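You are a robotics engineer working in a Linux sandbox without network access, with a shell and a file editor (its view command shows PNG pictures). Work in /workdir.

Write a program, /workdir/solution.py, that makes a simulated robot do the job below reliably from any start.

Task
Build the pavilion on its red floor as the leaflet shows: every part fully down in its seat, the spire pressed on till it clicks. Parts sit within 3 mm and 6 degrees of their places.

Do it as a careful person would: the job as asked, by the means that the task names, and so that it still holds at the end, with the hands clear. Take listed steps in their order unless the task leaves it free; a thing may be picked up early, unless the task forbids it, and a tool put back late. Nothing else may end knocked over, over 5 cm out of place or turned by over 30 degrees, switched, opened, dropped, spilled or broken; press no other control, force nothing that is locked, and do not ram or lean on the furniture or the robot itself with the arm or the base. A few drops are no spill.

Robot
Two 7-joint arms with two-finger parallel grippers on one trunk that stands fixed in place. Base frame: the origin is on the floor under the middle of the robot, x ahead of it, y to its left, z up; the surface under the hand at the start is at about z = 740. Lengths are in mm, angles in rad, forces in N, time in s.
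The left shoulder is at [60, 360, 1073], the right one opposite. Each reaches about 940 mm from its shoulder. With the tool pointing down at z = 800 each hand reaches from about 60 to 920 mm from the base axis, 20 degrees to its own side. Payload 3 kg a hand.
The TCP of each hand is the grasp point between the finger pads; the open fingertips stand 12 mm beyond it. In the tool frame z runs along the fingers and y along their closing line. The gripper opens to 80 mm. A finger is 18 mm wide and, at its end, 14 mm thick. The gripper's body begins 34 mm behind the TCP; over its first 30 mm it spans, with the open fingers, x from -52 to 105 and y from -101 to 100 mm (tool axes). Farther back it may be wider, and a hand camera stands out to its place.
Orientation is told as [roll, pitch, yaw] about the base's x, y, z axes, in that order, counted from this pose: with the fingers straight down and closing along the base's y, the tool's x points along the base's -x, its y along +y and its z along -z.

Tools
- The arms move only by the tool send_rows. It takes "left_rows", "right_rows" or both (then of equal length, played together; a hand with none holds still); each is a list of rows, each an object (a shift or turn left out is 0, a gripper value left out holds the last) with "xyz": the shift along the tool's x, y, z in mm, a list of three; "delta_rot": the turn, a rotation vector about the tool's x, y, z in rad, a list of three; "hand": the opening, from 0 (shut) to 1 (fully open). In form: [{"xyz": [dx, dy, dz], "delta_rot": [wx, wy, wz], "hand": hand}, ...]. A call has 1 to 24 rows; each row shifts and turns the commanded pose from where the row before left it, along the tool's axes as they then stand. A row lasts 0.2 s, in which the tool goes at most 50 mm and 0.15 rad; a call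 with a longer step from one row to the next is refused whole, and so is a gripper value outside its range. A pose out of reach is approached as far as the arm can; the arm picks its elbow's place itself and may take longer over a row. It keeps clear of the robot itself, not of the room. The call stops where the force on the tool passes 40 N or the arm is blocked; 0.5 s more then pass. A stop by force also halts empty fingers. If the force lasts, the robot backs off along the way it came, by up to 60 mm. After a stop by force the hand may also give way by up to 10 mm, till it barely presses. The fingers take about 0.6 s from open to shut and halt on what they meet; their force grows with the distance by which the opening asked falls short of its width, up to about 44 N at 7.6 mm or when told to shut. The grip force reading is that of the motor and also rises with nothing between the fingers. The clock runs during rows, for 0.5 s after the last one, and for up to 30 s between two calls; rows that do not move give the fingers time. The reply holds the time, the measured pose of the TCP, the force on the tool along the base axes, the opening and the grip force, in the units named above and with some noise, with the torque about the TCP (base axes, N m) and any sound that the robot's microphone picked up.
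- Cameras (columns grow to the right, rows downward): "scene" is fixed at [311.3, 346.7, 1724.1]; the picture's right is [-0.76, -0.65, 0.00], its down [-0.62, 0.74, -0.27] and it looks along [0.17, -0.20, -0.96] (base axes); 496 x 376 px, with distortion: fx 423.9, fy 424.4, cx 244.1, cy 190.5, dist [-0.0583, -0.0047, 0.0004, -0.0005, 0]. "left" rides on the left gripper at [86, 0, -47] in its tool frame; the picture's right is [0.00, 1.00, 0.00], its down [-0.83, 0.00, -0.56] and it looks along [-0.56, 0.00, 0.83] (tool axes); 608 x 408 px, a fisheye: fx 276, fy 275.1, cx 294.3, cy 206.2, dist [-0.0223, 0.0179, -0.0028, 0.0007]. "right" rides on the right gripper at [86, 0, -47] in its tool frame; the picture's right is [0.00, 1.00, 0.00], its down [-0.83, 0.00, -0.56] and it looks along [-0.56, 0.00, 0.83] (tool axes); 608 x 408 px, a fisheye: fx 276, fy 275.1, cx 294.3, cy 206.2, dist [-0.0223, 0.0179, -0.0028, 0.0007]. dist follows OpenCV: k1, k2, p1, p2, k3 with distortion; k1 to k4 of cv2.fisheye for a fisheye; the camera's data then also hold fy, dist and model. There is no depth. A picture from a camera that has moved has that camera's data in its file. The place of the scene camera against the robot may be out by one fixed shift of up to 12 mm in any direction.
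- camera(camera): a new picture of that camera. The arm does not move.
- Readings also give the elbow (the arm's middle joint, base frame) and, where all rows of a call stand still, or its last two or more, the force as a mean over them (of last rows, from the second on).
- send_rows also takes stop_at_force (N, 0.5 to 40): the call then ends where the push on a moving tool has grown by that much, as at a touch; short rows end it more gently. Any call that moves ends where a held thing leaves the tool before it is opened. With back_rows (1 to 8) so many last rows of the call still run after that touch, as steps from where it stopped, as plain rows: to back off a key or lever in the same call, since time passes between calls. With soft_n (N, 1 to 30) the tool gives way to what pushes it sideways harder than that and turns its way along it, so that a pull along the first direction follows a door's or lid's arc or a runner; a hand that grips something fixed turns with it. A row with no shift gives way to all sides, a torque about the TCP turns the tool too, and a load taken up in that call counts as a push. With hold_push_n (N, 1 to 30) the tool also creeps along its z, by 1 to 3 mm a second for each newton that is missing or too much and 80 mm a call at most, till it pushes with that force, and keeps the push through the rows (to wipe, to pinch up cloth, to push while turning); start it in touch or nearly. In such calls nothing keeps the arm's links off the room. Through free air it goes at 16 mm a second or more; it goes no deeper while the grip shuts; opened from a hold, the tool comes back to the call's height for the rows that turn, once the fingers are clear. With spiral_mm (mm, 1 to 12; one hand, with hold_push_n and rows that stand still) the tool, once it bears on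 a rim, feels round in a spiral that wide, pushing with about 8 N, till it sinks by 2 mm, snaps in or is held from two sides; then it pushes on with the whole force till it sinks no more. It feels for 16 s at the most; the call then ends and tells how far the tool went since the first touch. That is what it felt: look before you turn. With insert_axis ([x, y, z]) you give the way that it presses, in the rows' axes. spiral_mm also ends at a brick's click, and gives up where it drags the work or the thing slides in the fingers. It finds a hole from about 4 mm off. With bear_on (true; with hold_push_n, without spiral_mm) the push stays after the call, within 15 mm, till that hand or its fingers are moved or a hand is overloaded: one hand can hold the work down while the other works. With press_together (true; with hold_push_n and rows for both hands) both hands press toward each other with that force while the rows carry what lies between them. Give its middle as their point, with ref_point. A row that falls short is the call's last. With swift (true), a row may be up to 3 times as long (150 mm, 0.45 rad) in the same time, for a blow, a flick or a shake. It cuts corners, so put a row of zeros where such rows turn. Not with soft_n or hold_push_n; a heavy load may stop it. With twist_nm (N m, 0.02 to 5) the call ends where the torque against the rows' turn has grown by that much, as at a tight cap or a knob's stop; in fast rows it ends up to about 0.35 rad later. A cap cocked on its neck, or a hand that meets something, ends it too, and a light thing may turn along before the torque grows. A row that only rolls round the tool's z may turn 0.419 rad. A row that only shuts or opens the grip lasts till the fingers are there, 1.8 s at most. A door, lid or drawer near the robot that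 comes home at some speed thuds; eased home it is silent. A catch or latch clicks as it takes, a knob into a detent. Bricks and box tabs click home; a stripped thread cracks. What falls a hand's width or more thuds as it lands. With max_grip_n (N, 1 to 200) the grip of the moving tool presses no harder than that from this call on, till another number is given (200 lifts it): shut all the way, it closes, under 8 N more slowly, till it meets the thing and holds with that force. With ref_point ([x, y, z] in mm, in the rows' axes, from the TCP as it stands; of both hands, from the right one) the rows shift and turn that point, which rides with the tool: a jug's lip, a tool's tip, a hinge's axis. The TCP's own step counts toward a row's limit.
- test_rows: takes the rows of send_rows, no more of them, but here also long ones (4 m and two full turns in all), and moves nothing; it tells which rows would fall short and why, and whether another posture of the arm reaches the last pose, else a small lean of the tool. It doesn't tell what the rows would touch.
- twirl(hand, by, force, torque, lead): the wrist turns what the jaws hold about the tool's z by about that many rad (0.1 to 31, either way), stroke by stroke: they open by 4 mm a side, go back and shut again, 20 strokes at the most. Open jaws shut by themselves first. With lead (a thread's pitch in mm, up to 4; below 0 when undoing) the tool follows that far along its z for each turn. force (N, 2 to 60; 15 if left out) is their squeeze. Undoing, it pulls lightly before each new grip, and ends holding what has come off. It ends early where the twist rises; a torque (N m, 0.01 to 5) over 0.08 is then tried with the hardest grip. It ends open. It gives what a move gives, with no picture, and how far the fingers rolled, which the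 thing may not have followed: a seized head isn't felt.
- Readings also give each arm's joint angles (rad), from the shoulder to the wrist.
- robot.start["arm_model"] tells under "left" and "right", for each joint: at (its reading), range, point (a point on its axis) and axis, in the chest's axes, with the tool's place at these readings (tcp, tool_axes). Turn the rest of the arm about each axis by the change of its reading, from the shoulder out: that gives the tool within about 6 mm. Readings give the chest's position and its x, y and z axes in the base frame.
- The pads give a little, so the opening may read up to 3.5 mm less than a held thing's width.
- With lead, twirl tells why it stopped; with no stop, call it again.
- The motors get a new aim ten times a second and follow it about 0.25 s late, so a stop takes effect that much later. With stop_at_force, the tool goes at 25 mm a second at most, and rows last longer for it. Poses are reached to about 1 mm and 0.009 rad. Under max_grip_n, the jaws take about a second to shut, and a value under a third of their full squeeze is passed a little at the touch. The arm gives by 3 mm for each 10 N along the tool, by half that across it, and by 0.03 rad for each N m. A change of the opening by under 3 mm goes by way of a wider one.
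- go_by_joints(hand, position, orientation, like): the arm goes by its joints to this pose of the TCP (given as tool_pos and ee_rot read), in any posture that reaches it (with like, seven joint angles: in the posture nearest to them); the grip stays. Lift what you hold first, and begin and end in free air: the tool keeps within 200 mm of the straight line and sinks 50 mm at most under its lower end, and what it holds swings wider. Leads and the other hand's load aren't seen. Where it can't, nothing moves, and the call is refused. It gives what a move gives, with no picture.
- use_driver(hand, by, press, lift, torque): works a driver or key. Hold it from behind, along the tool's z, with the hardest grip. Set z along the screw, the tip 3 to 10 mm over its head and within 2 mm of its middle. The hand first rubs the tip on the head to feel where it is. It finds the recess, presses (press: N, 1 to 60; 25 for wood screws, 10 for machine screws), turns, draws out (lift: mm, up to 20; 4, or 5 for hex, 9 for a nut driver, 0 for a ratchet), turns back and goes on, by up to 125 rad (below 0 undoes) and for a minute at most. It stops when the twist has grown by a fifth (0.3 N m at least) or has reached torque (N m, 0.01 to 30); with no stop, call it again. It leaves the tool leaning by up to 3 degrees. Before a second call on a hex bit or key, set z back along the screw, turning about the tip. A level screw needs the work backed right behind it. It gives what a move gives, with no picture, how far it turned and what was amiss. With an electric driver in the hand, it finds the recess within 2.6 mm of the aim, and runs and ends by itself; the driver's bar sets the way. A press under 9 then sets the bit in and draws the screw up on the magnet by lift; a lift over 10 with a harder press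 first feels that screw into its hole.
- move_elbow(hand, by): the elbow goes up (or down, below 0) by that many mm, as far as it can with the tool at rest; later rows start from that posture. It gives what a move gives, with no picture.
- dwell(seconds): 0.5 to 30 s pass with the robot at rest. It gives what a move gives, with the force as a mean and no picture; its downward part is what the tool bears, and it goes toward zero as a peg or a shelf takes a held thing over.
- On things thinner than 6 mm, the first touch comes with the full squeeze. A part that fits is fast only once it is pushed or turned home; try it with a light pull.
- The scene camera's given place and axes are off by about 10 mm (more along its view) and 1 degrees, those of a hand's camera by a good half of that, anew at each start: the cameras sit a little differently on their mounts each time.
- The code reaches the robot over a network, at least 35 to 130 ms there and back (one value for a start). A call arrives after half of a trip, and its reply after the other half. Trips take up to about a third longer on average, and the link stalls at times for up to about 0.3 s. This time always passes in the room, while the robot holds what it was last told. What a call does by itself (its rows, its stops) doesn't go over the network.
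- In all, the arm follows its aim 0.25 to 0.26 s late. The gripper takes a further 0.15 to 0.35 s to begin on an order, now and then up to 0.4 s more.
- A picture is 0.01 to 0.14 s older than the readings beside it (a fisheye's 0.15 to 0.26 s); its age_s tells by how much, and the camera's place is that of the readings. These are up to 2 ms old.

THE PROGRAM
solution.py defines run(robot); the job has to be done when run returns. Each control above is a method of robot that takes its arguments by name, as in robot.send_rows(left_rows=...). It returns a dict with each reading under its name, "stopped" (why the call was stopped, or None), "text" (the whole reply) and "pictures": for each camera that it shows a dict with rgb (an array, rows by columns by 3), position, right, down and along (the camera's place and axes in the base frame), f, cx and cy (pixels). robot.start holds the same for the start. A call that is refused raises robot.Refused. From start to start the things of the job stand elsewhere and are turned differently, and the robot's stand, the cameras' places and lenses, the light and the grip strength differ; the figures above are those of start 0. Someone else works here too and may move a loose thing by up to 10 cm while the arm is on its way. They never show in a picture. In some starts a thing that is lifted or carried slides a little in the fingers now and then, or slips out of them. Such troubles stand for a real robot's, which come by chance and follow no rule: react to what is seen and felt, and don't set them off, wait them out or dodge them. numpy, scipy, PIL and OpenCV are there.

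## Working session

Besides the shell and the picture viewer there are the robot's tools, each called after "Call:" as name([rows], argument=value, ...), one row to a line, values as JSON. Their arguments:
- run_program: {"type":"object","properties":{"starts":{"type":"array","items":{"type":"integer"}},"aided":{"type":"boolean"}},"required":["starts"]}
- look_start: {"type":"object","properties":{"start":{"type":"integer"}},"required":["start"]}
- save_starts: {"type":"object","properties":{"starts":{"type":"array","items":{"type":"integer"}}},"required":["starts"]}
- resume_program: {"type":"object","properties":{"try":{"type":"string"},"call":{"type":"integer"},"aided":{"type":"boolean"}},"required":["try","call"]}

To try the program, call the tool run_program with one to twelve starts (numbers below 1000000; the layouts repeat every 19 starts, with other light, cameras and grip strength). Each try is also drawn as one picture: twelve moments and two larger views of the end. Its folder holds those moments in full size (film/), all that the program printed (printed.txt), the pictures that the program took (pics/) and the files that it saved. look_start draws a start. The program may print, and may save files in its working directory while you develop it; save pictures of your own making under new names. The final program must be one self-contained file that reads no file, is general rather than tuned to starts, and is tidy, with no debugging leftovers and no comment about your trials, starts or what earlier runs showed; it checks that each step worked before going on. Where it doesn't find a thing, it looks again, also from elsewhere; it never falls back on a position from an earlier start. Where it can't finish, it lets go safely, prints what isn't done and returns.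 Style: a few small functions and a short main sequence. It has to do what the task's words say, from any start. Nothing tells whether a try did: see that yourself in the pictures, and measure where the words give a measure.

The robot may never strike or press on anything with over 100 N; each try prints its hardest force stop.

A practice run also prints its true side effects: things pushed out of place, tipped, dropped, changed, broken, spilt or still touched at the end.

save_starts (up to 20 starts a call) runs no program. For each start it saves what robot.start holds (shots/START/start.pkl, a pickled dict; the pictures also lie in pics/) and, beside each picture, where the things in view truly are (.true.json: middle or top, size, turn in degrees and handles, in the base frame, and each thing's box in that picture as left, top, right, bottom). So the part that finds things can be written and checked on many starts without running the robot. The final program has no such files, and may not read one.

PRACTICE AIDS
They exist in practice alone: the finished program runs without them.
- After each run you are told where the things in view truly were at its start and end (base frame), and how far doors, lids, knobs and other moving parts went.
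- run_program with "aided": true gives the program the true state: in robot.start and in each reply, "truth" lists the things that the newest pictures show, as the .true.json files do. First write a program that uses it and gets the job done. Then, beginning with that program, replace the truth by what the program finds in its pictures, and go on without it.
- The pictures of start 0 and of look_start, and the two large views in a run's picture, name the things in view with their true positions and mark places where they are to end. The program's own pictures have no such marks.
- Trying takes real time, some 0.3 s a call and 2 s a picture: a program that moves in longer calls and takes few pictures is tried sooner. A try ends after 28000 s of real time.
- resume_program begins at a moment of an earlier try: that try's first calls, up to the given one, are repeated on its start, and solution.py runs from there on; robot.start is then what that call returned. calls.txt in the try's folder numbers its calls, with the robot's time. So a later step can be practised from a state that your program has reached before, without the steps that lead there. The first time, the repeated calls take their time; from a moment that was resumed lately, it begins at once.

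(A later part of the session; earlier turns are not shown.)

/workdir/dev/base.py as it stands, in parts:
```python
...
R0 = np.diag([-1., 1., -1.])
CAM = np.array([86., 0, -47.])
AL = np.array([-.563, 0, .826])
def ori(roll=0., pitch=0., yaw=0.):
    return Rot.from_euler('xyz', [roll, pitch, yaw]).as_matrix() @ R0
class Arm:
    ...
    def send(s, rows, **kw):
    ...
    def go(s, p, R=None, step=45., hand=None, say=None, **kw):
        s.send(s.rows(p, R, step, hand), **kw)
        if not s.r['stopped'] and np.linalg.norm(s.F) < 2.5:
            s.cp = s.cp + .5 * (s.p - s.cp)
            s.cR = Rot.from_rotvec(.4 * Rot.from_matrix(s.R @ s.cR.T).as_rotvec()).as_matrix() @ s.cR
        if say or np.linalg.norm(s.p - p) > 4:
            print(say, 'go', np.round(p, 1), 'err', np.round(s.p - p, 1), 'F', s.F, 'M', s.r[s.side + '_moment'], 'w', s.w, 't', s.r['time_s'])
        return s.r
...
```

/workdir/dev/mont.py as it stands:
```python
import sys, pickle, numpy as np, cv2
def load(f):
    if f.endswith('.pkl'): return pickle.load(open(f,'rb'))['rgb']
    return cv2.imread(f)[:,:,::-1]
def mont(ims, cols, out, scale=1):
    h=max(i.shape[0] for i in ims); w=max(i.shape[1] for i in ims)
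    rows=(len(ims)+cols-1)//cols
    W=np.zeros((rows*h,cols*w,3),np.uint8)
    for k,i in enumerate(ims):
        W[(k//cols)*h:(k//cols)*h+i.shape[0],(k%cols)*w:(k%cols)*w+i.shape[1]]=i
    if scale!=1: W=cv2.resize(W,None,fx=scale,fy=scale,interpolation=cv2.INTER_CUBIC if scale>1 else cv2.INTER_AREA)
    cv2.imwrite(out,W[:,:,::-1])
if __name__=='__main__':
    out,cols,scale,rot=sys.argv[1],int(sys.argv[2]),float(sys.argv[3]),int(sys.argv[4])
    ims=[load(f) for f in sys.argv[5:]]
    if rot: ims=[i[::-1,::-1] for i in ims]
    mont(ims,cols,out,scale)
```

```bash
cd /workdir; cat $(ls -d runs/* | tail -1)/printed.txt | cut -c1-420 | head -42
```

```text
yaw 0.00 [ 557.2  300.5 1000.9] [ 0.14 -0.05 -0.02  2.32 -0.    0.87  0.12] [128.7, 352.5, 1395.5] t 4.8
yaw 0.80 [557.2 300.4 999.1] [ 0.12 -0.05  0.    2.33 -0.    0.87  0.93] [128.7, 352.5, 1395.5] t 6.5
yaw 1.57 [557.4 300.  999.4] [ 0.1  -0.05  0.02  2.33  0.    0.86  1.69] [122.2, 353.1, 1389.3] t 8.3
yaw 1.57 [ 667.1  351.  1000.1] [ 0.04  0.25 -0.03  1.93  0.01  0.96  1.58] [219.2, 356.1, 1358.6] t 9.5
yaw 0.00 [ 449.6  199.6 1000.4] [ 0.25 -0.28  0.14  2.58  0.04  0.85  0.35] [47.1, 352.9, 1401.0] t 12.5
yaw -1.57 [ 449.5  199.2 1000.2] [ 0.45 -0.28 -0.06  2.58 -0.02  0.85 -1.17] [55.0, 365.8, 1399.6] t 15.5
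yaw 0.00 [667.4 351.8 999.8] [ 0.21  0.26 -0.21  1.93  0.06  0.96 -0.02] [217.6, 341.6, 1359.5] t 18.5
yaw 1.57 [666.1 348.9 999.7] [ 0.36  0.26 -0.36  1.94  0.11  0.96  1.51] [216.4, 331.2, 1358.6] t 21.5
elbow up [666.2 348.9 999.8] [ 0.36  0.26 -0.36  1.94  0.11  0.96  1.51] [216.4, 331.2, 1358.6] t 22.4
None  0.7]
right_moment: [0.0, 0.01, -0.02]
right_gripper_width: 80.0
right_finger_force: 0.0
right_joint angles: [0.098, -0.867, -0.332, 2.704, -0.262, 1.288, -0.047]
right_elbow: [-129.6, -406.2, 1337.1]
chest position: [-0.0, 0.2, 1073.1]
chest axes: [[1.0, 0.0, 0.0], [0.0, 1.0, 0.0], [0.0, 0.0, 1.0]]
down [667.2 350.6 949.7] [ 0.38  0.34 -0.39  1.98  0.17  0.85  1.47] [233.3, 324.3, 1345.0] t 23.4
up [666.4 350.7 999.3] [ 0.39  0.26 -0.4   1.94  0.12  0.96  1.5 ] [214.5, 327.4, 1360.5] t 24.4
side [ 599.9  298.8 1000.6] [ 0.48  0.07 -0.37  2.18  0.03  0.89  1.66] [160.6, 342.0, 1382.5] t 25.4
joints [599.6 300.2 999.9] [ 0.48  0.07 -0.37  2.18  0.03  0.89  1.66] [160.0, 342.5, 1383.2] t 26.2
None  angles: [0.096, -0.869, -0.332, 2.704, -0.262, 1.288, -0.047]
right_elbow: [-129.6, -406.2, 1337.1]
chest position: [-0.0, 0.2, 1073.1]
chest axes: [[1.0, 0.0, 0.0], [0.0, 1.0, 0.0], [0.0, 0.0, 1.0]]
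down [600.5 300.1 950. ] [ 0.47  0.16 -0.36  2.22  0.08  0.77  1.62] [188.1, 331.3, 1371.3] t 27.2
side [649.9 349.6 950.3] [ 0.38  0.29 -0.38  2.04  0.14  0.84  1.49] [223.9, 326.9, 1355.0] t 28.1
up [ 648.5  348.8 1000.4] [ 0.39  0.21 -0.39  2.01  0.1   0.94  1.52] [202.0, 335.8, 1364.5] t 29.2
far [499.2 200.7 999.5] [ 0.53 -0.15 -0.18  2.43 -0.04  0.85 -0.13] [96.2, 351.6, 1395.1] t 32.8
None go [650 -60 900] err [ 3.7  1.8 -0.1] F [-0.1  0.7  0.9] M [-0.02, 0.0, -0.01] w 80.1 t 35.0
far [653.7 -58.2 899.9] [ 0.68  0.74 -0.09  1.41  0.07  0.99  0.08] [277.5, 194.7, 1250.6] t 35.0
720 {'stopped': None, 'text': 'every row is in reach', 'every row is in reach': ''}
740 {'stopped': None, 'text': 'every row is in reach', 'every row is in reach': ''}
760 {'stopped': None, 'text': 'left hand would fall short: row 4 (row 4: the arm is stretched; short by 8.0 mm and 0.0 rad; no clear posture reaches the last pose from here; it does with the tool turned by [-0.244, -0.454, 0.0] rad about the base axes)', 'left hand would fall short': 'row 4 (row 4: the arm is stretched; short by 8.0 mm and 0.0 rad; no clear posture reaches the last pose from here; it does with the to
780 {'stopped': None, 'text': 'left hand would fall short: row 5 (row 5: the arm is stretched; short by 35.0 mm and 0.0 rad; no clear posture reaches the last pose from here; it does with the tool turned by [-0.244, -0.454, 0.0] rad about the base axes)', 'left hand would fall short': 'row 5 (row 5: the arm is stretched; short by 35.0 mm and 0.0 rad; no clear posture reaches the last pose from here; it does with the 
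800 {'stopped': None, 'text': 'left hand would fall short: row 4, 5 (row 4: the arm is stretched; short by 19.0 mm and 0.0 rad; no clear posture reaches the last pose from here)', 'left hand would fall short': 'row 4, 5 (row 4: the arm is stretched; short by 19.0 mm and 0.0 rad; no clear posture reaches the last pose from here)'}
reach go [720 -40 830] err [-0.9 -2.2  2.2] F [ 0.2 -0.3  0. ] M [0.03, 0.04, 0.02] w 80.1 t 36.6
reach [719.1 -42.2 832.2] [ 0.59  1.03 -0.08  1.08  0.08  1.04  0.02] [320.1, 189.0, 1164.0] t 36.6
reach go [740 -40 830] err [-0.9 -1.   0.4] F [-0.1 -0.3  0.3] M [0.03, -0.03, 0.0] w 80.1 t 37.4
reach [739.1 -41.  830.4] [ 0.57  1.13 -0.07  0.91  0.08  1.11  0.01] [333.7, 193.3, 1135.8] t 37.4
reach go [750 -40 830] err [-0.6 -0.2  0.5] F [-1.2 -0.4  2.5] M [0.14, -0.13, 0.03] w 80.1 t 38.2
reach [749.4 -40.2 830.5] [ 0.56  1.19 -0.08  0.79  0.07  1.17  0.01] [336.9, 193.0, 1110.7] t 38.2
```

```bash
cd /workdir; R=runs/008_start0; awk '$2>212 && $2<240' $R/calls.txt | tr '\n' ';'; cat > solution.py <<'EOF'
def run(robot):
    print(robot.start['text'])
    r = robot.camera(camera='scene')
    r = robot.camera(camera='right')
EOF
```

```text
146 225.5 s send_rows;147 225.6 s camera;148 227.7 s send_rows;149 228.8 s send_rows;150 229.0 s camera;151 230.0 s send_rows;152 233.2 s send_rows;153 235.3 s send_rows;154 237.1 s send_rows;155 237.2 s camera;
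```

Call:
resume_program(try="008_start0", call=153, aided=true)

```text
start 0: the program ran to its end; ended at 236 s after 2 calls; force stops 0; side effects: none; picture: runs/010_start0/film.png
truly, at the start (base frame, mm): pavilion floor middle [445.0, 219.0, 754.0], turned -13.0 degrees; foam pillar middle [557.0, 453.0, 811.0], turned -90.0 degrees; foam pillar middle [557.0, 381.0, 811.0], turned -90.0 degrees; foam pillar middle [667.0, 453.0, 811.0], turned -90.0 degrees; foam pillar middle [667.0, 381.0, 811.0], turned -90.0 degrees; foam railing middle [472.0, 452.0, 776.0], turned -90.0 degrees; foam railing middle [472.0, 380.0, 776.0], turned -90.0 degrees; flower urn middle [609.0, 89.0, 776.0], turned 125.0 degrees; pavilion roof middle [409.0, 16.0, 763.0], turned -98.0 degrees; onion dome middle [403.0, -127.0, 770.0], turned -92.0 degrees; spire middle [563.0, -61.0, 758.0], turned -49.0 degrees; large petal ring middle [602.0, -290.0, 745.0], turned -82.0 degrees; foam ladybird middle [457.0, -285.0, 749.0], turned -90.0 degrees; leaflet middle [838.0, 245.0, 873.0], turned -93.0 degrees; leaf pair middle [372.0, -300.0, 746.0], turned -96.0 degrees; drying block middle [557.0, 417.0, 751.0], turned -90.0 degrees
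truly, at the end (base frame, mm): pavilion floor middle [445.0, 217.0, 754.0], turned -13.0 degrees; foam pillar middle [493.0, 158.0, 831.0], turned 169.0 degrees; foam pillar middle [491.0, 339.0, 752.0], turned 83.0 degrees; foam pillar middle [667.0, 458.0, 811.0], turned -91.0 degrees; foam pillar middle [298.0, 279.0, 749.0], turned 145.0 degrees; foam railing middle [395.0, 228.0, 781.0], turned -13.0 degrees; foam railing middle [496.0, 206.0, 781.0], turned -13.0 degrees; flower urn middle [446.0, 216.0, 789.0], turned 125.0 degrees; pavilion roof middle [409.0, 16.0, 763.0], turned -98.0 degrees; onion dome middle [403.0, -127.0, 770.0], turned -92.0 degrees; spire middle [563.0, -61.0, 758.0], turned -49.0 degrees; drying block middle [556.0, 424.0, 751.0], turned -91.0 degrees; foam ladybird middle [457.0, -285.0, 749.0], turned -90.0 degrees; seed disc middle [457.0, -375.0, 746.0], turned -90.0 degrees; leaf pair middle [372.0, -300.0, 746.0], turned -96.0 degrees; leaflet middle [838.0, 245.0, 873.0], turned -93.0 degrees
time_s: 235.3
left_tool_pos: [668.9, 452.0, 999.7]
left_ee_rot: [0.004, 0.002, 1.566]
left_contact_force: [0.1, 0.2, -0.2]
left_moment: [-0.04, 0.0, 0.03]
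left_gripper_width: 43.6
left_finger_force: 0.1
left_joint angles: [-0.627, 0.309, 0.515, 1.894, -0.18, 0.988, 1.534]
left_elbow: [215.1, 423.8, 1351.3]
right_tool_pos: [450.0, -299.8, 1050.5]
right_ee_rot: [0.007, -0.969, 1.565]
right_contact_force: [-0.1, 0.2, -0.3]
right_moment: [-0.01, 0.01, 0.02]
right_gripper_width: 80.0
right_finger_force: 0.0
right_joint angles: [0.412, -0.375, -0.611, 2.594, 0.812, 1.194, -2.161]
right_elbow: [29.4, -423.8, 1390.6]
left joints allow a turn about the tool's z of: [5.585, -0.524]
chest position: [0.2, 0.4, 1073.1]
chest axes: [[1.0, 0.0, -0.0001], [0.0, 1.0, -0.0001], [0.0001, 0.0001, 1.0]]
```

```bash
cd /workdir; R=$(ls -d runs/* | tail -1); grep -v right_ $R/printed.txt; ls $R/pics | tail; python3 dev/mont.py pics/a.png 2 1.3 0 $(ls $R/pics/*scene.png | tail -1)  $(ls $R/pics/*right.png | tail -1)
```

```text
time_s: 235.3
left_tool_pos: [668.9, 452.0, 999.7]
left_ee_rot: [0.004, 0.002, 1.566]
left_contact_force: [0.1, 0.2, -0.2]
left_moment: [-0.04, 0.0, 0.03]
left_gripper_width: 43.6
left_finger_force: 0.1
left_joint angles: [-0.627, 0.309, 0.515, 1.894, -0.18, 0.988, 1.534]
left_elbow: [215.1, 423.8, 1351.3]
left joints allow a turn about the tool's z of: [5.585, -0.524]
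chest position: [0.2, 0.4, 1073.1]
chest axes: [[1.0, 0.0, -0.0001], [0.0, 1.0, -0.0001], [0.0001, 0.0001, 1.0]]
181_scene.json
181_scene.png
182_right.json
182_right.png
```

View /workdir/pics/a.png

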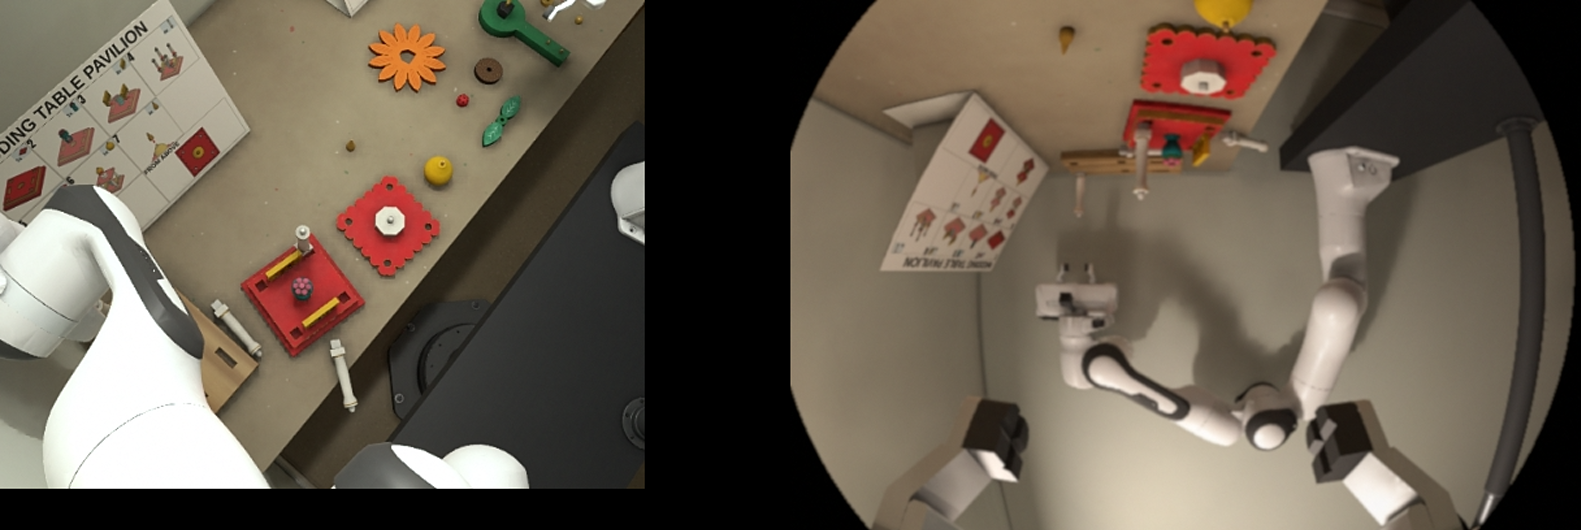

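```bash
cd /workdir; cat > dev/kin.py <<'EOF'
from scipy.optimize import least_squares
class Kin:
    def __init__(s, start, side):
        m = start['arm_model'][side]
        s.at, s.range = np.array(m['at']), np.array(m['range'])
        s.pt = np.array(m['point']) + start['chest position']
        s.ax = np.array(m['axis']); s.ax /= np.linalg.norm(s.ax, axis=1)[:, None]
        s.tcp = np.array(m['tcp']) + start['chest position']; s.R = np.array(m['tool_axes']).T
    def fk(s, q):
        Rs = Rot.from_rotvec(s.ax * (q - s.at)[:, None]).as_matrix()
        R, t, pts = np.eye(3), np.zeros(3), []
        for Ri, p in zip(Rs, s.pt):
            pts.append(R @ p + t)
            R, t = R @ Ri, R @ (p - Ri @ p) + t
        return R @ s.tcp + t, R @ s.R, pts
    def ik(s, p, R, lean=.15):
        az = np.arctan2(*(p - s.pt[0])[1::-1])
        yaw = np.arctan2(-R[0, 1], R[1, 1])
        lo, hi = s.range.T + [[.05], [-.05]]
        lo[3] = .6
        q7 = (yaw - az + .8 + np.pi) % (2 * np.pi) - .8 - np.pi
        q0 = np.clip([-az, .3, 0, 1.9, 0, 1., q7], lo + .01, hi - .01)
        def res(q):
            t, Q, pts = s.fk(q)
            n = np.cross([0, 0, 1], pts[4] - pts[0]); n /= np.linalg.norm(n)
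            e = pts[3] - pts[0]; u = (pts[4] - pts[0]) / np.linalg.norm(pts[4] - pts[0]); e = e - u * (e @ u)
            return np.r_[t - p, 200 * Rot.from_matrix(Q @ R.T).as_rotvec(), 3 * (e @ n / np.linalg.norm(e) + lean)]
        r = least_squares(res, q0, bounds=(lo, hi), max_nfev=40)
        return r.x, np.linalg.norm(r.fun[:6])
def joints(A, K, p, R):
    p = np.array(p, float)
    q, e = K.ik(p, R)
    if e > 1: print('unreachable', p, e); return False
    A.r = A.robot.go_by_joints(hand=A.side, position=p.tolist(), orientation=Rot.from_matrix(R @ R0).as_euler('xyz').tolist(), like=q.tolist())
    A.cp, A.cR = p, R
    print('J', p, 'err', A.p - p, 'dq', np.array(A.r['left_joint angles']) - q, 'elbow', A.r['left_elbow'], A.r['stopped'], A.r['time_s'])
    return True
EOF
cat > dev/e7.py <<'EOF'
def run(robot):
    L = Arm(robot, 'left'); Rr = Arm(robot, 'right'); K = Kin(robot.start, 'left')
    Rr.go([Rr.p[0], Rr.p[1], 1100]); Rr.go([300, -480, 1100])
    L.go([L.p[0], min(L.p[1], 350), 1080])
    T = {}
    def look(name):
        L.send([{}])
        for t in L.look(name)['truth']: T[t['name']] = t
    for k, (p, pitch, yaw) in enumerate([([480, 300, 1080], .2, 0), ([480, 100, 1080], .2, 0), ([480, -100, 1080], .2, 0), ([560, 330, 1050], .1, 1.2)]):
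        joints(L, K, p, ori(0, pitch, yaw)); look('S%d' % k)
    f = np.array(T['pavilion floor']['centre']) + [0, 0, 14]
    for k, (yaw, pitch, d) in enumerate([(1.3, 0, 250), (0, 0, 240), (-1.57, 0, 250), (-.5, .35, 240)]):
        R = ori(0, pitch, yaw)
        joints(L, K, f + d * -(R @ AL) - R @ CAM, R); look('C%d' % k)
    b = np.array(T['drying block']['centre']) + [0, 0, 50]
    for k, (yaw, pitch, d) in enumerate([(1.3, 0, 270), (.5, 0.1, 270)]):
        R = ori(0, pitch, yaw)
        p = b + d * -(R @ AL) - R @ CAM; p[1] = min(p[1], b[1] - 40)
        joints(L, K, p, R); look('B%d' % k)
    for n in ['pavilion roof', 'flower urn', 'onion dome', 'spire']:
        if n not in T: continue
        f = np.array(T[n]['centre']); az = np.arctan2(f[1] - 360, f[0] - 60)
        R = ori(0, 0, az * .5)
        if joints(L, K, f + 250 * -(R @ AL) - R @ CAM, R): look(n.split()[-1])
    pickle.dump(T, open('T.pkl', 'wb'))
EOF
cat dev/base.py dev/kin.py dev/e7.py > solution.py
```

```text
(no output)
```

Call:
run_program(starts=[14], aided=true)

```text
start 14: the program ran to its end; ended at 63 s after 45 calls; force stops 0; side effects: none; picture: runs/011_start14/film.png
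truly, at the start (base frame, mm): pavilion floor middle [754.0, 181.0, 754.0], turned -180.0 degrees; foam pillar middle [588.0, 437.0, 811.0], turned -81.0 degrees; foam pillar middle [599.0, 365.0, 811.0], turned -81.0 degrees; foam pillar middle [697.0, 453.0, 811.0], turned -81.0 degrees; foam pillar middle [708.0, 382.0, 811.0], turned -81.0 degrees; foam railing middle [504.0, 424.0, 776.0], turned -81.0 degrees; foam railing middle [515.0, 353.0, 776.0], turned -81.0 degrees; flower urn middle [549.0, -219.0, 776.0], turned 89.0 degrees; pavilion roof middle [569.0, -14.0, 763.0], turned -28.0 degrees; onion dome middle [536.0, 249.0, 770.0], turned -17.0 degrees; spire middle [617.0, -156.0, 758.0], turned -44.0 degrees; drying block middle [594.0, 401.0, 751.0], turned -81.0 degrees; foam ladybird middle [557.0, -285.0, 749.0], turned -90.0 degrees; leaf pair middle [472.0, -300.0, 746.0], turned -96.0 degrees; large petal ring middle [702.0, -290.0, 745.0], turned -82.0 degrees; seed disc middle [557.0, -375.0, 746.0], turned -90.0 degrees
truly, at the end (base frame, mm): pavilion floor middle [754.0, 181.0, 754.0], turned -180.0 degrees; foam pillar middle [588.0, 437.0, 811.0], turned -81.0 degrees; foam pillar middle [599.0, 365.0, 811.0], turned -81.0 degrees; foam pillar middle [697.0, 453.0, 811.0], turned -81.0 degrees; foam pillar middle [708.0, 382.0, 811.0], turned -81.0 degrees; foam railing middle [504.0, 424.0, 776.0], turned -81.0 degrees; foam railing middle [515.0, 353.0, 776.0], turned -81.0 degrees; flower urn middle [549.0, -219.0, 776.0], turned 89.0 degrees; pavilion roof middle [569.0, -14.0, 763.0], turned -28.0 degrees; onion dome middle [536.0, 249.0, 770.0], turned -17.0 degrees; spire middle [617.0, -156.0, 758.0], turned -44.0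 degrees; foam ladybird middle [557.0, -285.0, 749.0], turned -90.0 degrees; leaf pair middle [472.0, -300.0, 746.0], turned -96.0 degrees; large petal ring middle [702.0, -290.0, 745.0], turned -82.0 degrees; seed disc middle [557.0, -375.0, 746.0], turned -90.0 degrees; clock stalk middle [555.0, -500.0, 787.0], turned -90.0 degrees
J [ 480.  300. 1080.] err [ 0.2  0.  -0.4] dq [-0.01 -0.    0.01  0.    0.   -0.   -0.  ] elbow [53.9, 318.2, 1397.1] None 6.7
J [ 480.  100. 1080.] err [-0.1 -0.2  0.1] dq [ 0.05  0.01 -0.05 -0.   -0.01  0.    0.01] elbow [98.9, 304.1, 1390.7] None 9.5
J [ 480. -100. 1080.] err [0.1 0.3 0.2] dq [-0.04 -0.01  0.05 -0.   -0.01  0.    0.01] elbow [162.5, 217.5, 1345.2] None 14.1
J [ 560.  330. 1050.] err [0.4 0.4 0.1] dq [ 0.05  0.01 -0.05 -0.   -0.01 -0.    0.01] elbow [110.0, 322.4, 1391.3] None 19.1
J [739.35 128.25 927.5 ] err [-0.55 -0.45 -0.1 ] dq [-0.01 -0.    0.01  0.   -0.01 -0.    0.  ] elbow [298.0, 248.9, 1266.0] None 23.3
J [704.88 181.   919.24] err [-0.18 -0.2  -0.04] dq [-0.03 -0.01  0.03  0.   -0.02 -0.01  0.  ] elbow [275.2, 267.2, 1300.3] None 27.1
J [753.96 235.75 927.5 ] err [ 0.04 -0.15  0.3 ] dq [ 0.    0.   -0.01 -0.01  0.01  0.01 -0.01] elbow [303.4, 284.0, 1278.7] None 31.2
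J [759.02 178.26 926.91] err [-0.22  0.14 -0.61] dq [ 0.01 -0.   -0.02  0.01  0.01 -0.01 -0.  ] elbow [364.2, 265.1, 1157.0] None 34.7
J [576.34 337.4  977.02] err [-0.34 -0.1  -0.42] dq [-0.08 -0.02  0.08  0.01 -0.02 -0.01  0.02] elbow [155.7, 335.1, 1386.1] None 39.1
J [551.78 361.   982.73] err [-0.28  0.1   0.07] dq [ 0.1  0.  -0.1  0.  -0.  -0.   0. ] elbow [142.2, 354.2, 1389.8] None 45.2
J [516.98   3.06 922.5 ] err [-0.08  0.44 -0.6 ] dq [-0.05 -0.01  0.05  0.   -0.03 -0.01  0.02] elbow [168.0, 225.6, 1349.9] None 50.9
J [ 499.34 -195.94  935.5 ] err [-0.44  0.44 -0.2 ] dq [ 0.03  0.   -0.03  0.    0.02  0.   -0.01] elbow [189.6, 139.2, 1272.8] None 53.7
J [481.61 255.26 929.5 ] err [0.09 0.14 0.  ] dq [ 0.08  0.01 -0.08  0.   -0.02 -0.    0.01] elbow [105.2, 321.7, 1393.3] None 58.2
J [ 566.03 -136.02  917.5 ] err [ 0.47 -0.28  0.3 ] dq [-0.01 -0.    0.02 -0.01 -0.02  0.01  0.01] elbow [225.3, 158.7, 1272.0] None 62.4
```

```bash
cd /workdir; sed -i "s/^    print('J', p/    if A.r['stopped']: print('J', p/" dev/kin.py; cat dev/base.py dev/kin.py dev/e7.py > solution.py
```

```text
(no output)
```

Call:
run_program(starts=[0,1,2,3,4,5,6,7,8], aided=true)

```text
start 0: the program ran to its end; ended at 63 s after 45 calls; force stops 0; side effects: none; picture: runs/012_start0/film.png
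truly, at the start (base frame, mm): pavilion floor middle [445.0, 219.0, 754.0], turned -13.0 degrees; foam pillar middle [557.0, 453.0, 811.0], turned -90.0 degrees; foam pillar middle [557.0, 381.0, 811.0], turned -90.0 degrees; foam pillar middle [667.0, 453.0, 811.0], turned -90.0 degrees; foam pillar middle [667.0, 381.0, 811.0], turned -90.0 degrees; foam railing middle [472.0, 452.0, 776.0], turned -90.0 degrees; foam railing middle [472.0, 380.0, 776.0], turned -90.0 degrees; flower urn middle [609.0, 89.0, 776.0], turned 125.0 degrees; pavilion roof middle [409.0, 16.0, 763.0], turned -98.0 degrees; onion dome middle [403.0, -127.0, 770.0], turned -92.0 degrees; spire middle [563.0, -61.0, 758.0], turned -49.0 degrees; large petal ring middle [602.0, -290.0, 745.0], turned -82.0 degrees; foam ladybird middle [457.0, -285.0, 749.0], turned -90.0 degrees; leaflet middle [838.0, 245.0, 873.0], turned -93.0 degrees; leaf pair middle [372.0, -300.0, 746.0], turned -96.0 degrees; drying block middle [557.0, 417.0, 751.0], turned -90.0 degrees
truly, at the end (base frame, mm): pavilion floor middle [445.0, 219.0, 754.0], turned -13.0 degrees; foam pillar middle [557.0, 453.0, 811.0], turned -90.0 degrees; foam pillar middle [557.0, 381.0, 811.0], turned -90.0 degrees; foam pillar middle [667.0, 453.0, 811.0], turned -90.0 degrees; foam pillar middle [667.0, 381.0, 811.0], turned -90.0 degrees; foam railing middle [472.0, 452.0, 776.0], turned -90.0 degrees; foam railing middle [472.0, 380.0, 776.0], turned -90.0 degrees; flower urn middle [609.0, 89.0, 776.0], turned 125.0 degrees; pavilion roof middle [409.0, 16.0, 763.0], turned -98.0 degrees; onion dome middle [403.0, -127.0, 770.0], turned -92.0 degrees; spire middle [563.0, -61.0, 758.0], turned -49.0 degrees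; foam ladybird middle [457.0, -285.0, 749.0], turned -90.0 degrees; large petal ring middle [602.0, -290.0, 745.0], turned -82.0 degrees; leaf pair middle [372.0, -300.0, 746.0], turned -96.0 degrees; seed disc middle [457.0, -375.0, 746.0], turned -90.0 degrees; clock stalk middle [455.0, -500.0, 787.0], turned -90.0 degrees

start 1: the program ran to its end; ended at 55 s after 45 calls; force stops 0; side effects: none; picture: runs/012_start1/film.png
truly, at the start (base frame, mm): pavilion floor middle [657.0, 224.0, 754.0], turned -142.0 degrees; foam pillar middle [627.0, 471.0, 811.0], turned -97.0 degrees; foam pillar middle [618.0, 400.0, 811.0], turned -97.0 degrees; foam pillar middle [736.0, 457.0, 811.0], turned -97.0 degrees; foam pillar middle [727.0, 386.0, 811.0], turned -97.0 degrees; foam railing middle [543.0, 482.0, 776.0], turned -97.0 degrees; foam railing middle [534.0, 410.0, 776.0], turned -97.0 degrees; flower urn middle [460.0, 260.0, 776.0], turned 124.0 degrees; pavilion roof middle [766.0, -31.0, 763.0], turned 86.0 degrees; onion dome middle [558.0, 55.0, 770.0], turned 79.0 degrees; spire middle [575.0, -13.0, 758.0], turned 131.0 degrees; large petal ring middle [702.0, -240.0, 745.0], turned -82.0 degrees; foam ladybird middle [557.0, -235.0, 749.0], turned -90.0 degrees; drying block middle [623.0, 435.0, 751.0], turned -97.0 degrees; leaf pair middle [472.0, -250.0, 746.0], turned -96.0 degrees; seed disc middle [557.0, -325.0, 746.0], turned -90.0 degrees
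truly, at the end (base frame, mm): pavilion floor middle [657.0, 224.0, 754.0], turned -142.0 degrees; foam pillar middle [627.0, 471.0, 811.0], turned -97.0 degrees; foam pillar middle [618.0, 400.0, 811.0], turned -97.0 degrees; foam pillar middle [736.0, 457.0, 811.0], turned -97.0 degrees; foam pillar middle [727.0, 386.0, 811.0], turned -97.0 degrees; foam railing middle [543.0, 482.0, 776.0], turned -97.0 degrees; foam railing middle [534.0, 410.0, 776.0], turned -97.0 degrees; flower urn middle [460.0, 260.0, 776.0], turned 124.0 degrees; pavilion roof middle [766.0, -31.0, 763.0], turned 86.0 degrees; onion dome middle [558.0, 55.0, 770.0], turned 79.0 degrees; spire middle [575.0, -13.0, 758.0], turned 131.0 degrees; foam ladybird middle [557.0, -235.0, 749.0], turned -90.0 degrees; leaf pair middle [472.0, -250.0, 746.0], turned -96.0 degrees; large petal ring middle [702.0, -240.0, 745.0], turned -82.0 degrees; seed disc middle [557.0, -325.0, 746.0], turned -90.0 degrees; clock stalk middle [555.0, -450.0, 787.0], turned -90.0 degrees

start 2: the program ran to its end; ended at 58 s after 45 calls; force stops 0; side effects: none; picture: runs/012_start2/film.png
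truly, at the start (base frame, mm): pavilion floor middle [650.0, 233.0, 754.0], turned -174.0 degrees; foam pillar middle [633.0, 502.0, 811.0], turned -123.0 degrees; foam pillar middle [594.0, 441.0, 811.0], turned -123.0 degrees; foam pillar middle [726.0, 442.0, 811.0], turned -123.0 degrees; foam pillar middle [686.0, 381.0, 811.0], turned -123.0 degrees; foam railing middle [562.0, 548.0, 776.0], turned -123.0 degrees; foam railing middle [523.0, 488.0, 776.0], turned -123.0 degrees; flower urn middle [461.0, 137.0, 776.0], turned 94.0 degrees; pavilion roof middle [721.0, 18.0, 763.0], turned -111.0 degrees; onion dome middle [501.0, 6.0, 770.0], turned -140.0 degrees; spire middle [560.0, 72.0, 758.0], turned 116.0 degrees; drying block middle [614.0, 472.0, 751.0], turned -123.0 degrees; leaf pair middle [472.0, -200.0, 746.0], turned -96.0 degrees; foam ladybird middle [557.0, -185.0, 749.0], turned -90.0 degrees; seed disc middle [557.0, -275.0, 746.0], turned -90.0 degrees
truly, at the end (base frame, mm): pavilion floor middle [650.0, 233.0, 754.0], turned -174.0 degrees; foam pillar middle [633.0, 502.0, 811.0], turned -123.0 degrees; foam pillar middle [594.0, 441.0, 811.0], turned -123.0 degrees; foam pillar middle [726.0, 442.0, 811.0], turned -123.0 degrees; foam pillar middle [686.0, 381.0, 811.0], turned -123.0 degrees; foam railing middle [562.0, 548.0, 776.0], turned -123.0 degrees; foam railing middle [523.0, 488.0, 776.0], turned -123.0 degrees; flower urn middle [461.0, 137.0, 776.0], turned 94.0 degrees; pavilion roof middle [721.0, 18.0, 763.0], turned -111.0 degrees; onion dome middle [501.0, 6.0, 770.0], turned -140.0 degrees; spire middle [560.0, 72.0, 758.0], turned 116.0 degrees; foam ladybird middle [557.0, -185.0, 749.0], turned -90.0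 degrees; leaf pair middle [472.0, -200.0, 746.0], turned -96.0 degrees; large petal ring middle [702.0, -190.0, 745.0], turned -82.0 degrees; seed disc middle [557.0, -275.0, 746.0], turned -90.0 degrees; drying block middle [614.0, 472.0, 751.0], turned -123.0 degrees

start 3: the program ran to its end; ended at 59 s after 45 calls; force stops 0; side effects: none; picture: runs/012_start3/film.png
truly, at the start (base frame, mm): pavilion floor middle [694.0, 172.0, 754.0], turned -87.0 degrees; foam pillar middle [575.0, 438.0, 811.0], turned -80.0 degrees; foam pillar middle [587.0, 367.0, 811.0], turned -80.0 degrees; foam pillar middle [683.0, 458.0, 811.0], turned -80.0 degrees; foam pillar middle [696.0, 387.0, 811.0], turned -80.0 degrees; foam railing middle [491.0, 423.0, 776.0], turned -80.0 degrees; foam railing middle [504.0, 352.0, 776.0], turned -80.0 degrees; flower urn middle [493.0, 24.0, 776.0], turned 44.0 degrees; pavilion roof middle [696.0, -68.0, 763.0], turned -115.0 degrees; onion dome middle [564.0, 231.0, 770.0], turned -87.0 degrees; spire middle [554.0, 128.0, 758.0], turned -40.0 degrees; drying block middle [581.0, 403.0, 751.0], turned -80.0 degrees; foam ladybird middle [557.0, -285.0, 749.0], turned -90.0 degrees; leaf pair middle [472.0, -300.0, 746.0], turned -96.0 degrees; large petal ring middle [702.0, -290.0, 745.0], turned -82.0 degrees; seed disc middle [557.0, -375.0, 746.0], turned -90.0 degrees
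truly, at the end (base frame, mm): pavilion floor middle [694.0, 172.0, 754.0], turned -87.0 degrees; foam pillar middle [575.0, 438.0, 811.0], turned -80.0 degrees; foam pillar middle [587.0, 367.0, 811.0], turned -80.0 degrees; foam pillar middle [683.0, 458.0, 811.0], turned -80.0 degrees; foam pillar middle [696.0, 387.0, 811.0], turned -80.0 degrees; foam railing middle [491.0, 423.0, 776.0], turned -80.0 degrees; foam railing middle [504.0, 352.0, 776.0], turned -80.0 degrees; flower urn middle [493.0, 24.0, 776.0], turned 44.0 degrees; pavilion roof middle [696.0, -68.0, 763.0], turned -115.0 degrees; onion dome middle [564.0, 231.0, 770.0], turned -87.0 degrees; spire middle [554.0, 128.0, 758.0], turned -40.0 degrees; drying block middle [581.0, 403.0, 751.0], turned -80.0 degrees; leaf pair middle [472.0, -300.0, 746.0], turned -96.0 degrees; clock stalk middle [555.0, -500.0, 787.0], turned -90.0 degrees; leaflet middle [947.0, 147.0, 873.0], turned -92.0 degrees

start 4: the program ran to its end; ended at 54 s after 45 calls; force stops 0; side effects: none; picture: runs/012_start4/film.png
truly, at the start (base frame, mm): pavilion floor middle [705.0, 204.0, 754.0], turned -80.0 degrees; foam pillar middle [696.0, 448.0, 811.0], turned -83.0 degrees; foam pillar middle [705.0, 377.0, 811.0], turned -83.0 degrees; foam pillar middle [806.0, 461.0, 811.0], turned -83.0 degrees; foam pillar middle [814.0, 390.0, 811.0], turned -83.0 degrees; foam railing middle [612.0, 438.0, 776.0], turned -83.0 degrees; foam railing middle [621.0, 366.0, 776.0], turned -83.0 degrees; flower urn middle [569.0, 141.0, 776.0], turned 104.0 degrees; pavilion roof middle [773.0, -32.0, 763.0], turned 49.0 degrees; onion dome middle [595.0, -197.0, 770.0], turned 177.0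 degrees; spire middle [632.0, -17.0, 758.0], turned 140.0 degrees; drying block middle [701.0, 412.0, 751.0], turned -83.0 degrees; leaf pair middle [522.0, -300.0, 746.0], turned -96.0 degrees; foam ladybird middle [607.0, -285.0, 749.0], turned -90.0 degrees
truly, at the end (base frame, mm): pavilion floor middle [705.0, 204.0, 754.0], turned -80.0 degrees; foam pillar middle [696.0, 448.0, 811.0], turned -83.0 degrees; foam pillar middle [705.0, 377.0, 811.0], turned -83.0 degrees; foam pillar middle [806.0, 461.0, 811.0], turned -83.0 degrees; foam pillar middle [814.0, 390.0, 811.0], turned -83.0 degrees; foam railing middle [612.0, 438.0, 776.0], turned -83.0 degrees; foam railing middle [621.0, 366.0, 776.0], turned -83.0 degrees; flower urn middle [569.0, 141.0, 776.0], turned 104.0 degrees; pavilion roof middle [773.0, -32.0, 763.0], turned 49.0 degrees; onion dome middle [595.0, -197.0, 770.0], turned 177.0 degrees; spire middle [632.0, -17.0, 758.0], turned 140.0 degrees; foam ladybird middle [607.0, -285.0, 749.0], turned -90.0 degrees; leaf pair middle [522.0, -300.0, 746.0], turned -96.0 degrees; large petal ring middle [752.0, -290.0, 745.0], turned -82.0 degrees; seed disc middle [607.0, -375.0, 746.0], turned -90.0 degrees; leaflet middle [1006.0, 77.0, 873.0], turned -90.0 degrees

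start 5: the program ran to its end; ended at 54 s after 45 calls; force stops 0; side effects: none; picture: runs/012_start5/film.png
truly, at the start (base frame, mm): pavilion floor middle [711.0, 162.0, 754.0], turned 78.0 degrees; foam pillar middle [697.0, 441.0, 811.0], turned -100.0 degrees; foam pillar middle [684.0, 370.0, 811.0], turned -100.0 degrees; foam pillar middle [805.0, 421.0, 811.0], turned -100.0 degrees; foam pillar middle [792.0, 350.0, 811.0], turned -100.0 degrees; foam railing middle [613.0, 456.0, 776.0], turned -100.0 degrees; foam railing middle [600.0, 385.0, 776.0], turned -100.0 degrees; flower urn middle [567.0, -158.0, 776.0], turned -122.0 degrees; pavilion roof middle [750.0, -56.0, 763.0], turned -143.0 degrees; onion dome middle [582.0, -23.0, 770.0], turned -89.0 degrees; spire middle [501.0, 150.0, 758.0], turned 169.0 degrees; drying block middle [690.0, 405.0, 751.0], turned -100.0 degrees; foam ladybird middle [607.0, -285.0, 749.0], turned -90.0 degrees; leaf pair middle [522.0, -300.0, 746.0], turned -96.0 degrees
truly, at the end (base frame, mm): pavilion floor middle [711.0, 162.0, 754.0], turned 78.0 degrees; foam pillar middle [697.0, 441.0, 811.0], turned -100.0 degrees; foam pillar middle [684.0, 370.0, 811.0], turned -100.0 degrees; foam pillar middle [805.0, 421.0, 811.0], turned -100.0 degrees; foam pillar middle [792.0, 350.0, 811.0], turned -100.0 degrees; foam railing middle [613.0, 456.0, 776.0], turned -100.0 degrees; foam railing middle [600.0, 385.0, 776.0], turned -100.0 degrees; flower urn middle [567.0, -158.0, 776.0], turned -122.0 degrees; pavilion roof middle [750.0, -56.0, 763.0], turned -143.0 degrees; onion dome middle [582.0, -23.0, 770.0], turned -89.0 degrees; spire middle [501.0, 150.0, 758.0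], turned 169.0 degrees; drying block middle [690.0, 405.0, 751.0], turned -100.0 degrees

start 6: the program ran to its end; ended at 60 s after 45 calls; force stops 0; side effects: none; picture: runs/012_start6/film.png
truly, at the start (base frame, mm): pavilion floor middle [630.0, 171.0, 754.0], turned -92.0 degrees; foam pillar middle [655.0, 397.0, 811.0], turned -102.0 degrees; foam pillar middle [640.0, 327.0, 811.0], turned -102.0 degrees; foam pillar middle [762.0, 375.0, 811.0], turned -102.0 degrees; foam pillar middle [748.0, 304.0, 811.0], turned -102.0 degrees; foam railing middle [571.0, 415.0, 776.0], turned -102.0 degrees; foam railing middle [557.0, 344.0, 776.0], turned -102.0 degrees; flower urn middle [445.0, 313.0, 776.0], turned -11.0 degrees; pavilion roof middle [746.0, -24.0, 763.0], turned -103.0 degrees; onion dome middle [472.0, 93.0, 770.0], turned 135.0 degrees; spire middle [586.0, -3.0, 758.0], turned 83.0 degrees; foam ladybird middle [557.0, -285.0, 749.0], turned -90.0 degrees; leaf pair middle [472.0, -300.0, 746.0], turned -96.0 degrees; drying block middle [647.0, 362.0, 751.0], turned -102.0 degrees; large petal ring middle [702.0, -290.0, 745.0], turned -82.0 degrees; seed disc middle [557.0, -375.0, 746.0], turned -90.0 degrees
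truly, at the end (base frame, mm): pavilion floor middle [630.0, 171.0, 754.0], turned -92.0 degrees; foam pillar middle [655.0, 397.0, 811.0], turned -102.0 degrees; foam pillar middle [640.0, 327.0, 811.0], turned -102.0 degrees; foam pillar middle [762.0, 375.0, 811.0], turned -102.0 degrees; foam pillar middle [748.0, 304.0, 811.0], turned -102.0 degrees; foam railing middle [571.0, 415.0, 776.0], turned -102.0 degrees; foam railing middle [557.0, 344.0, 776.0], turned -102.0 degrees; flower urn middle [445.0, 313.0, 776.0], turned -11.0 degrees; pavilion roof middle [746.0, -24.0, 763.0], turned -103.0 degrees; onion dome middle [472.0, 93.0, 770.0], turned 135.0 degrees; spire middle [586.0, -3.0, 758.0], turned 83.0 degrees; foam ladybird middle [557.0, -285.0, 749.0], turned -90.0 degrees; leaf pair middle [472.0, -300.0, 746.0], turned -96.0 degrees; large petal ring middle [702.0, -290.0, 745.0], turned -82.0 degrees; drying block middle [647.0, 362.0, 751.0], turned -102.0 degrees; seed disc middle [557.0, -375.0, 746.0], turned -90.0 degrees

start 7: the program ran to its end; ended at 59 s after 45 calls; force stops 0; side effects: none; picture: runs/012_start7/film.png
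truly, at the start (base frame, mm): pavilion floor middle [638.0, 260.0, 754.0], turned 19.0 degrees; foam pillar middle [529.0, 509.0, 811.0], turned -101.0 degrees; foam pillar middle [515.0, 439.0, 811.0], turned -101.0 degrees; foam pillar middle [637.0, 488.0, 811.0], turned -101.0 degrees; foam pillar middle [622.0, 417.0, 811.0], turned -101.0 degrees; foam railing middle [445.0, 526.0, 776.0], turned -101.0 degrees; foam railing middle [431.0, 455.0, 776.0], turned -101.0 degrees; flower urn middle [416.0, 257.0, 776.0], turned -36.0 degrees; pavilion roof middle [552.0, 49.0, 763.0], turned -71.0 degrees; onion dome middle [396.0, 63.0, 770.0], turned 92.0 degrees; spire middle [495.0, 253.0, 758.0], turned -140.0 degrees; foam ladybird middle [507.0, -185.0, 749.0], turned -90.0 degrees; drying block middle [522.0, 474.0, 751.0], turned -101.0 degrees; leaf pair middle [422.0, -200.0, 746.0], turned -96.0 degrees; large petal ring middle [652.0, -190.0, 745.0], turned -82.0 degrees; seed disc middle [507.0, -275.0, 746.0], turned -90.0 degrees
truly, at the end (base frame, mm): pavilion floor middle [638.0, 260.0, 754.0], turned 19.0 degrees; foam pillar middle [529.0, 509.0, 811.0], turned -101.0 degrees; foam pillar middle [515.0, 439.0, 811.0], turned -101.0 degrees; foam pillar middle [637.0, 488.0, 811.0], turned -101.0 degrees; foam pillar middle [622.0, 417.0, 811.0], turned -101.0 degrees; foam railing middle [445.0, 526.0, 776.0], turned -101.0 degrees; foam railing middle [431.0, 455.0, 776.0], turned -101.0 degrees; flower urn middle [416.0, 257.0, 776.0], turned -36.0 degrees; pavilion roof middle [552.0, 49.0, 763.0], turned -71.0 degrees; onion dome middle [396.0, 63.0, 770.0], turned 92.0 degrees; spire middle [495.0, 253.0, 758.0], turned -140.0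 degrees; drying block middle [522.0, 474.0, 751.0], turned -101.0 degrees; clock stalk middle [505.0, -400.0, 787.0], turned -90.0 degrees

start 8: the program ran to its end; ended at 61 s after 45 calls; force stops 0; side effects: none; picture: runs/012_start8/film.png
truly, at the start (base frame, mm): pavilion floor middle [548.0, 228.0, 754.0], turned -93.0 degrees; foam pillar middle [520.0, 514.0, 811.0], turned -82.0 degrees; foam pillar middle [530.0, 443.0, 811.0], turned -82.0 degrees; foam pillar middle [629.0, 530.0, 811.0], turned -82.0 degrees; foam pillar middle [639.0, 459.0, 811.0], turned -82.0 degrees; foam railing middle [436.0, 502.0, 776.0], turned -82.0 degrees; foam railing middle [446.0, 430.0, 776.0], turned -82.0 degrees; flower urn middle [408.0, 326.0, 776.0], turned 114.0 degrees; pavilion roof middle [724.0, -8.0, 763.0], turned 171.0 degrees; onion dome middle [458.0, 18.0, 770.0], turned 115.0 degrees; spire middle [623.0, 114.0, 758.0], turned 58.0 degrees; drying block middle [525.0, 478.0, 751.0], turned -82.0 degrees; large petal ring middle [652.0, -240.0, 745.0], turned -82.0 degrees; foam ladybird middle [507.0, -235.0, 749.0], turned -90.0 degrees; leaflet middle [925.0, 189.0, 873.0], turned -89.0 degrees; leaf pair middle [422.0, -250.0, 746.0], turned -96.0 degrees
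truly, at the end (base frame, mm): pavilion floor middle [548.0, 228.0, 754.0], turned -93.0 degrees; foam pillar middle [520.0, 514.0, 811.0], turned -82.0 degrees; foam pillar middle [530.0, 443.0, 811.0], turned -82.0 degrees; foam pillar middle [629.0, 530.0, 811.0], turned -82.0 degrees; foam pillar middle [639.0, 459.0, 811.0], turned -82.0 degrees; foam railing middle [436.0, 502.0, 776.0], turned -82.0 degrees; foam railing middle [446.0, 430.0, 776.0], turned -82.0 degrees; flower urn middle [408.0, 326.0, 776.0], turned 114.0 degrees; pavilion roof middle [724.0, -8.0, 763.0], turned 171.0 degrees; onion dome middle [458.0, 18.0, 770.0], turned 115.0 degrees; spire middle [623.0, 114.0, 758.0], turned 58.0 degrees; leaflet middle [925.0, 189.0, 873.0], turned -89.0 degrees; drying block middle [525.0, 478.0, 751.0], turned -82.0 degrees; foam ladybird middle [507.0, -235.0, 749.0], turned -90.0 degrees; large petal ring middle [652.0, -240.0, 745.0], turned -82.0 degrees; clock stalk middle [505.0, -450.0, 787.0], turned -90.0 degrees
J [353.31 328.67 935.5 ] err [27.89  8.53 12.9 ] dq [ 0.02  0.08  0.01 -0.09  0.02  0.01 -0.01] elbow [-10.1, 481.7, 1368.1] stopped (left hand): the arm was blocked (forearm on something outside); the commanded pose is now the measured one 53.1
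   TEXT ['the left forearm leant on something, up to 14 N']
```

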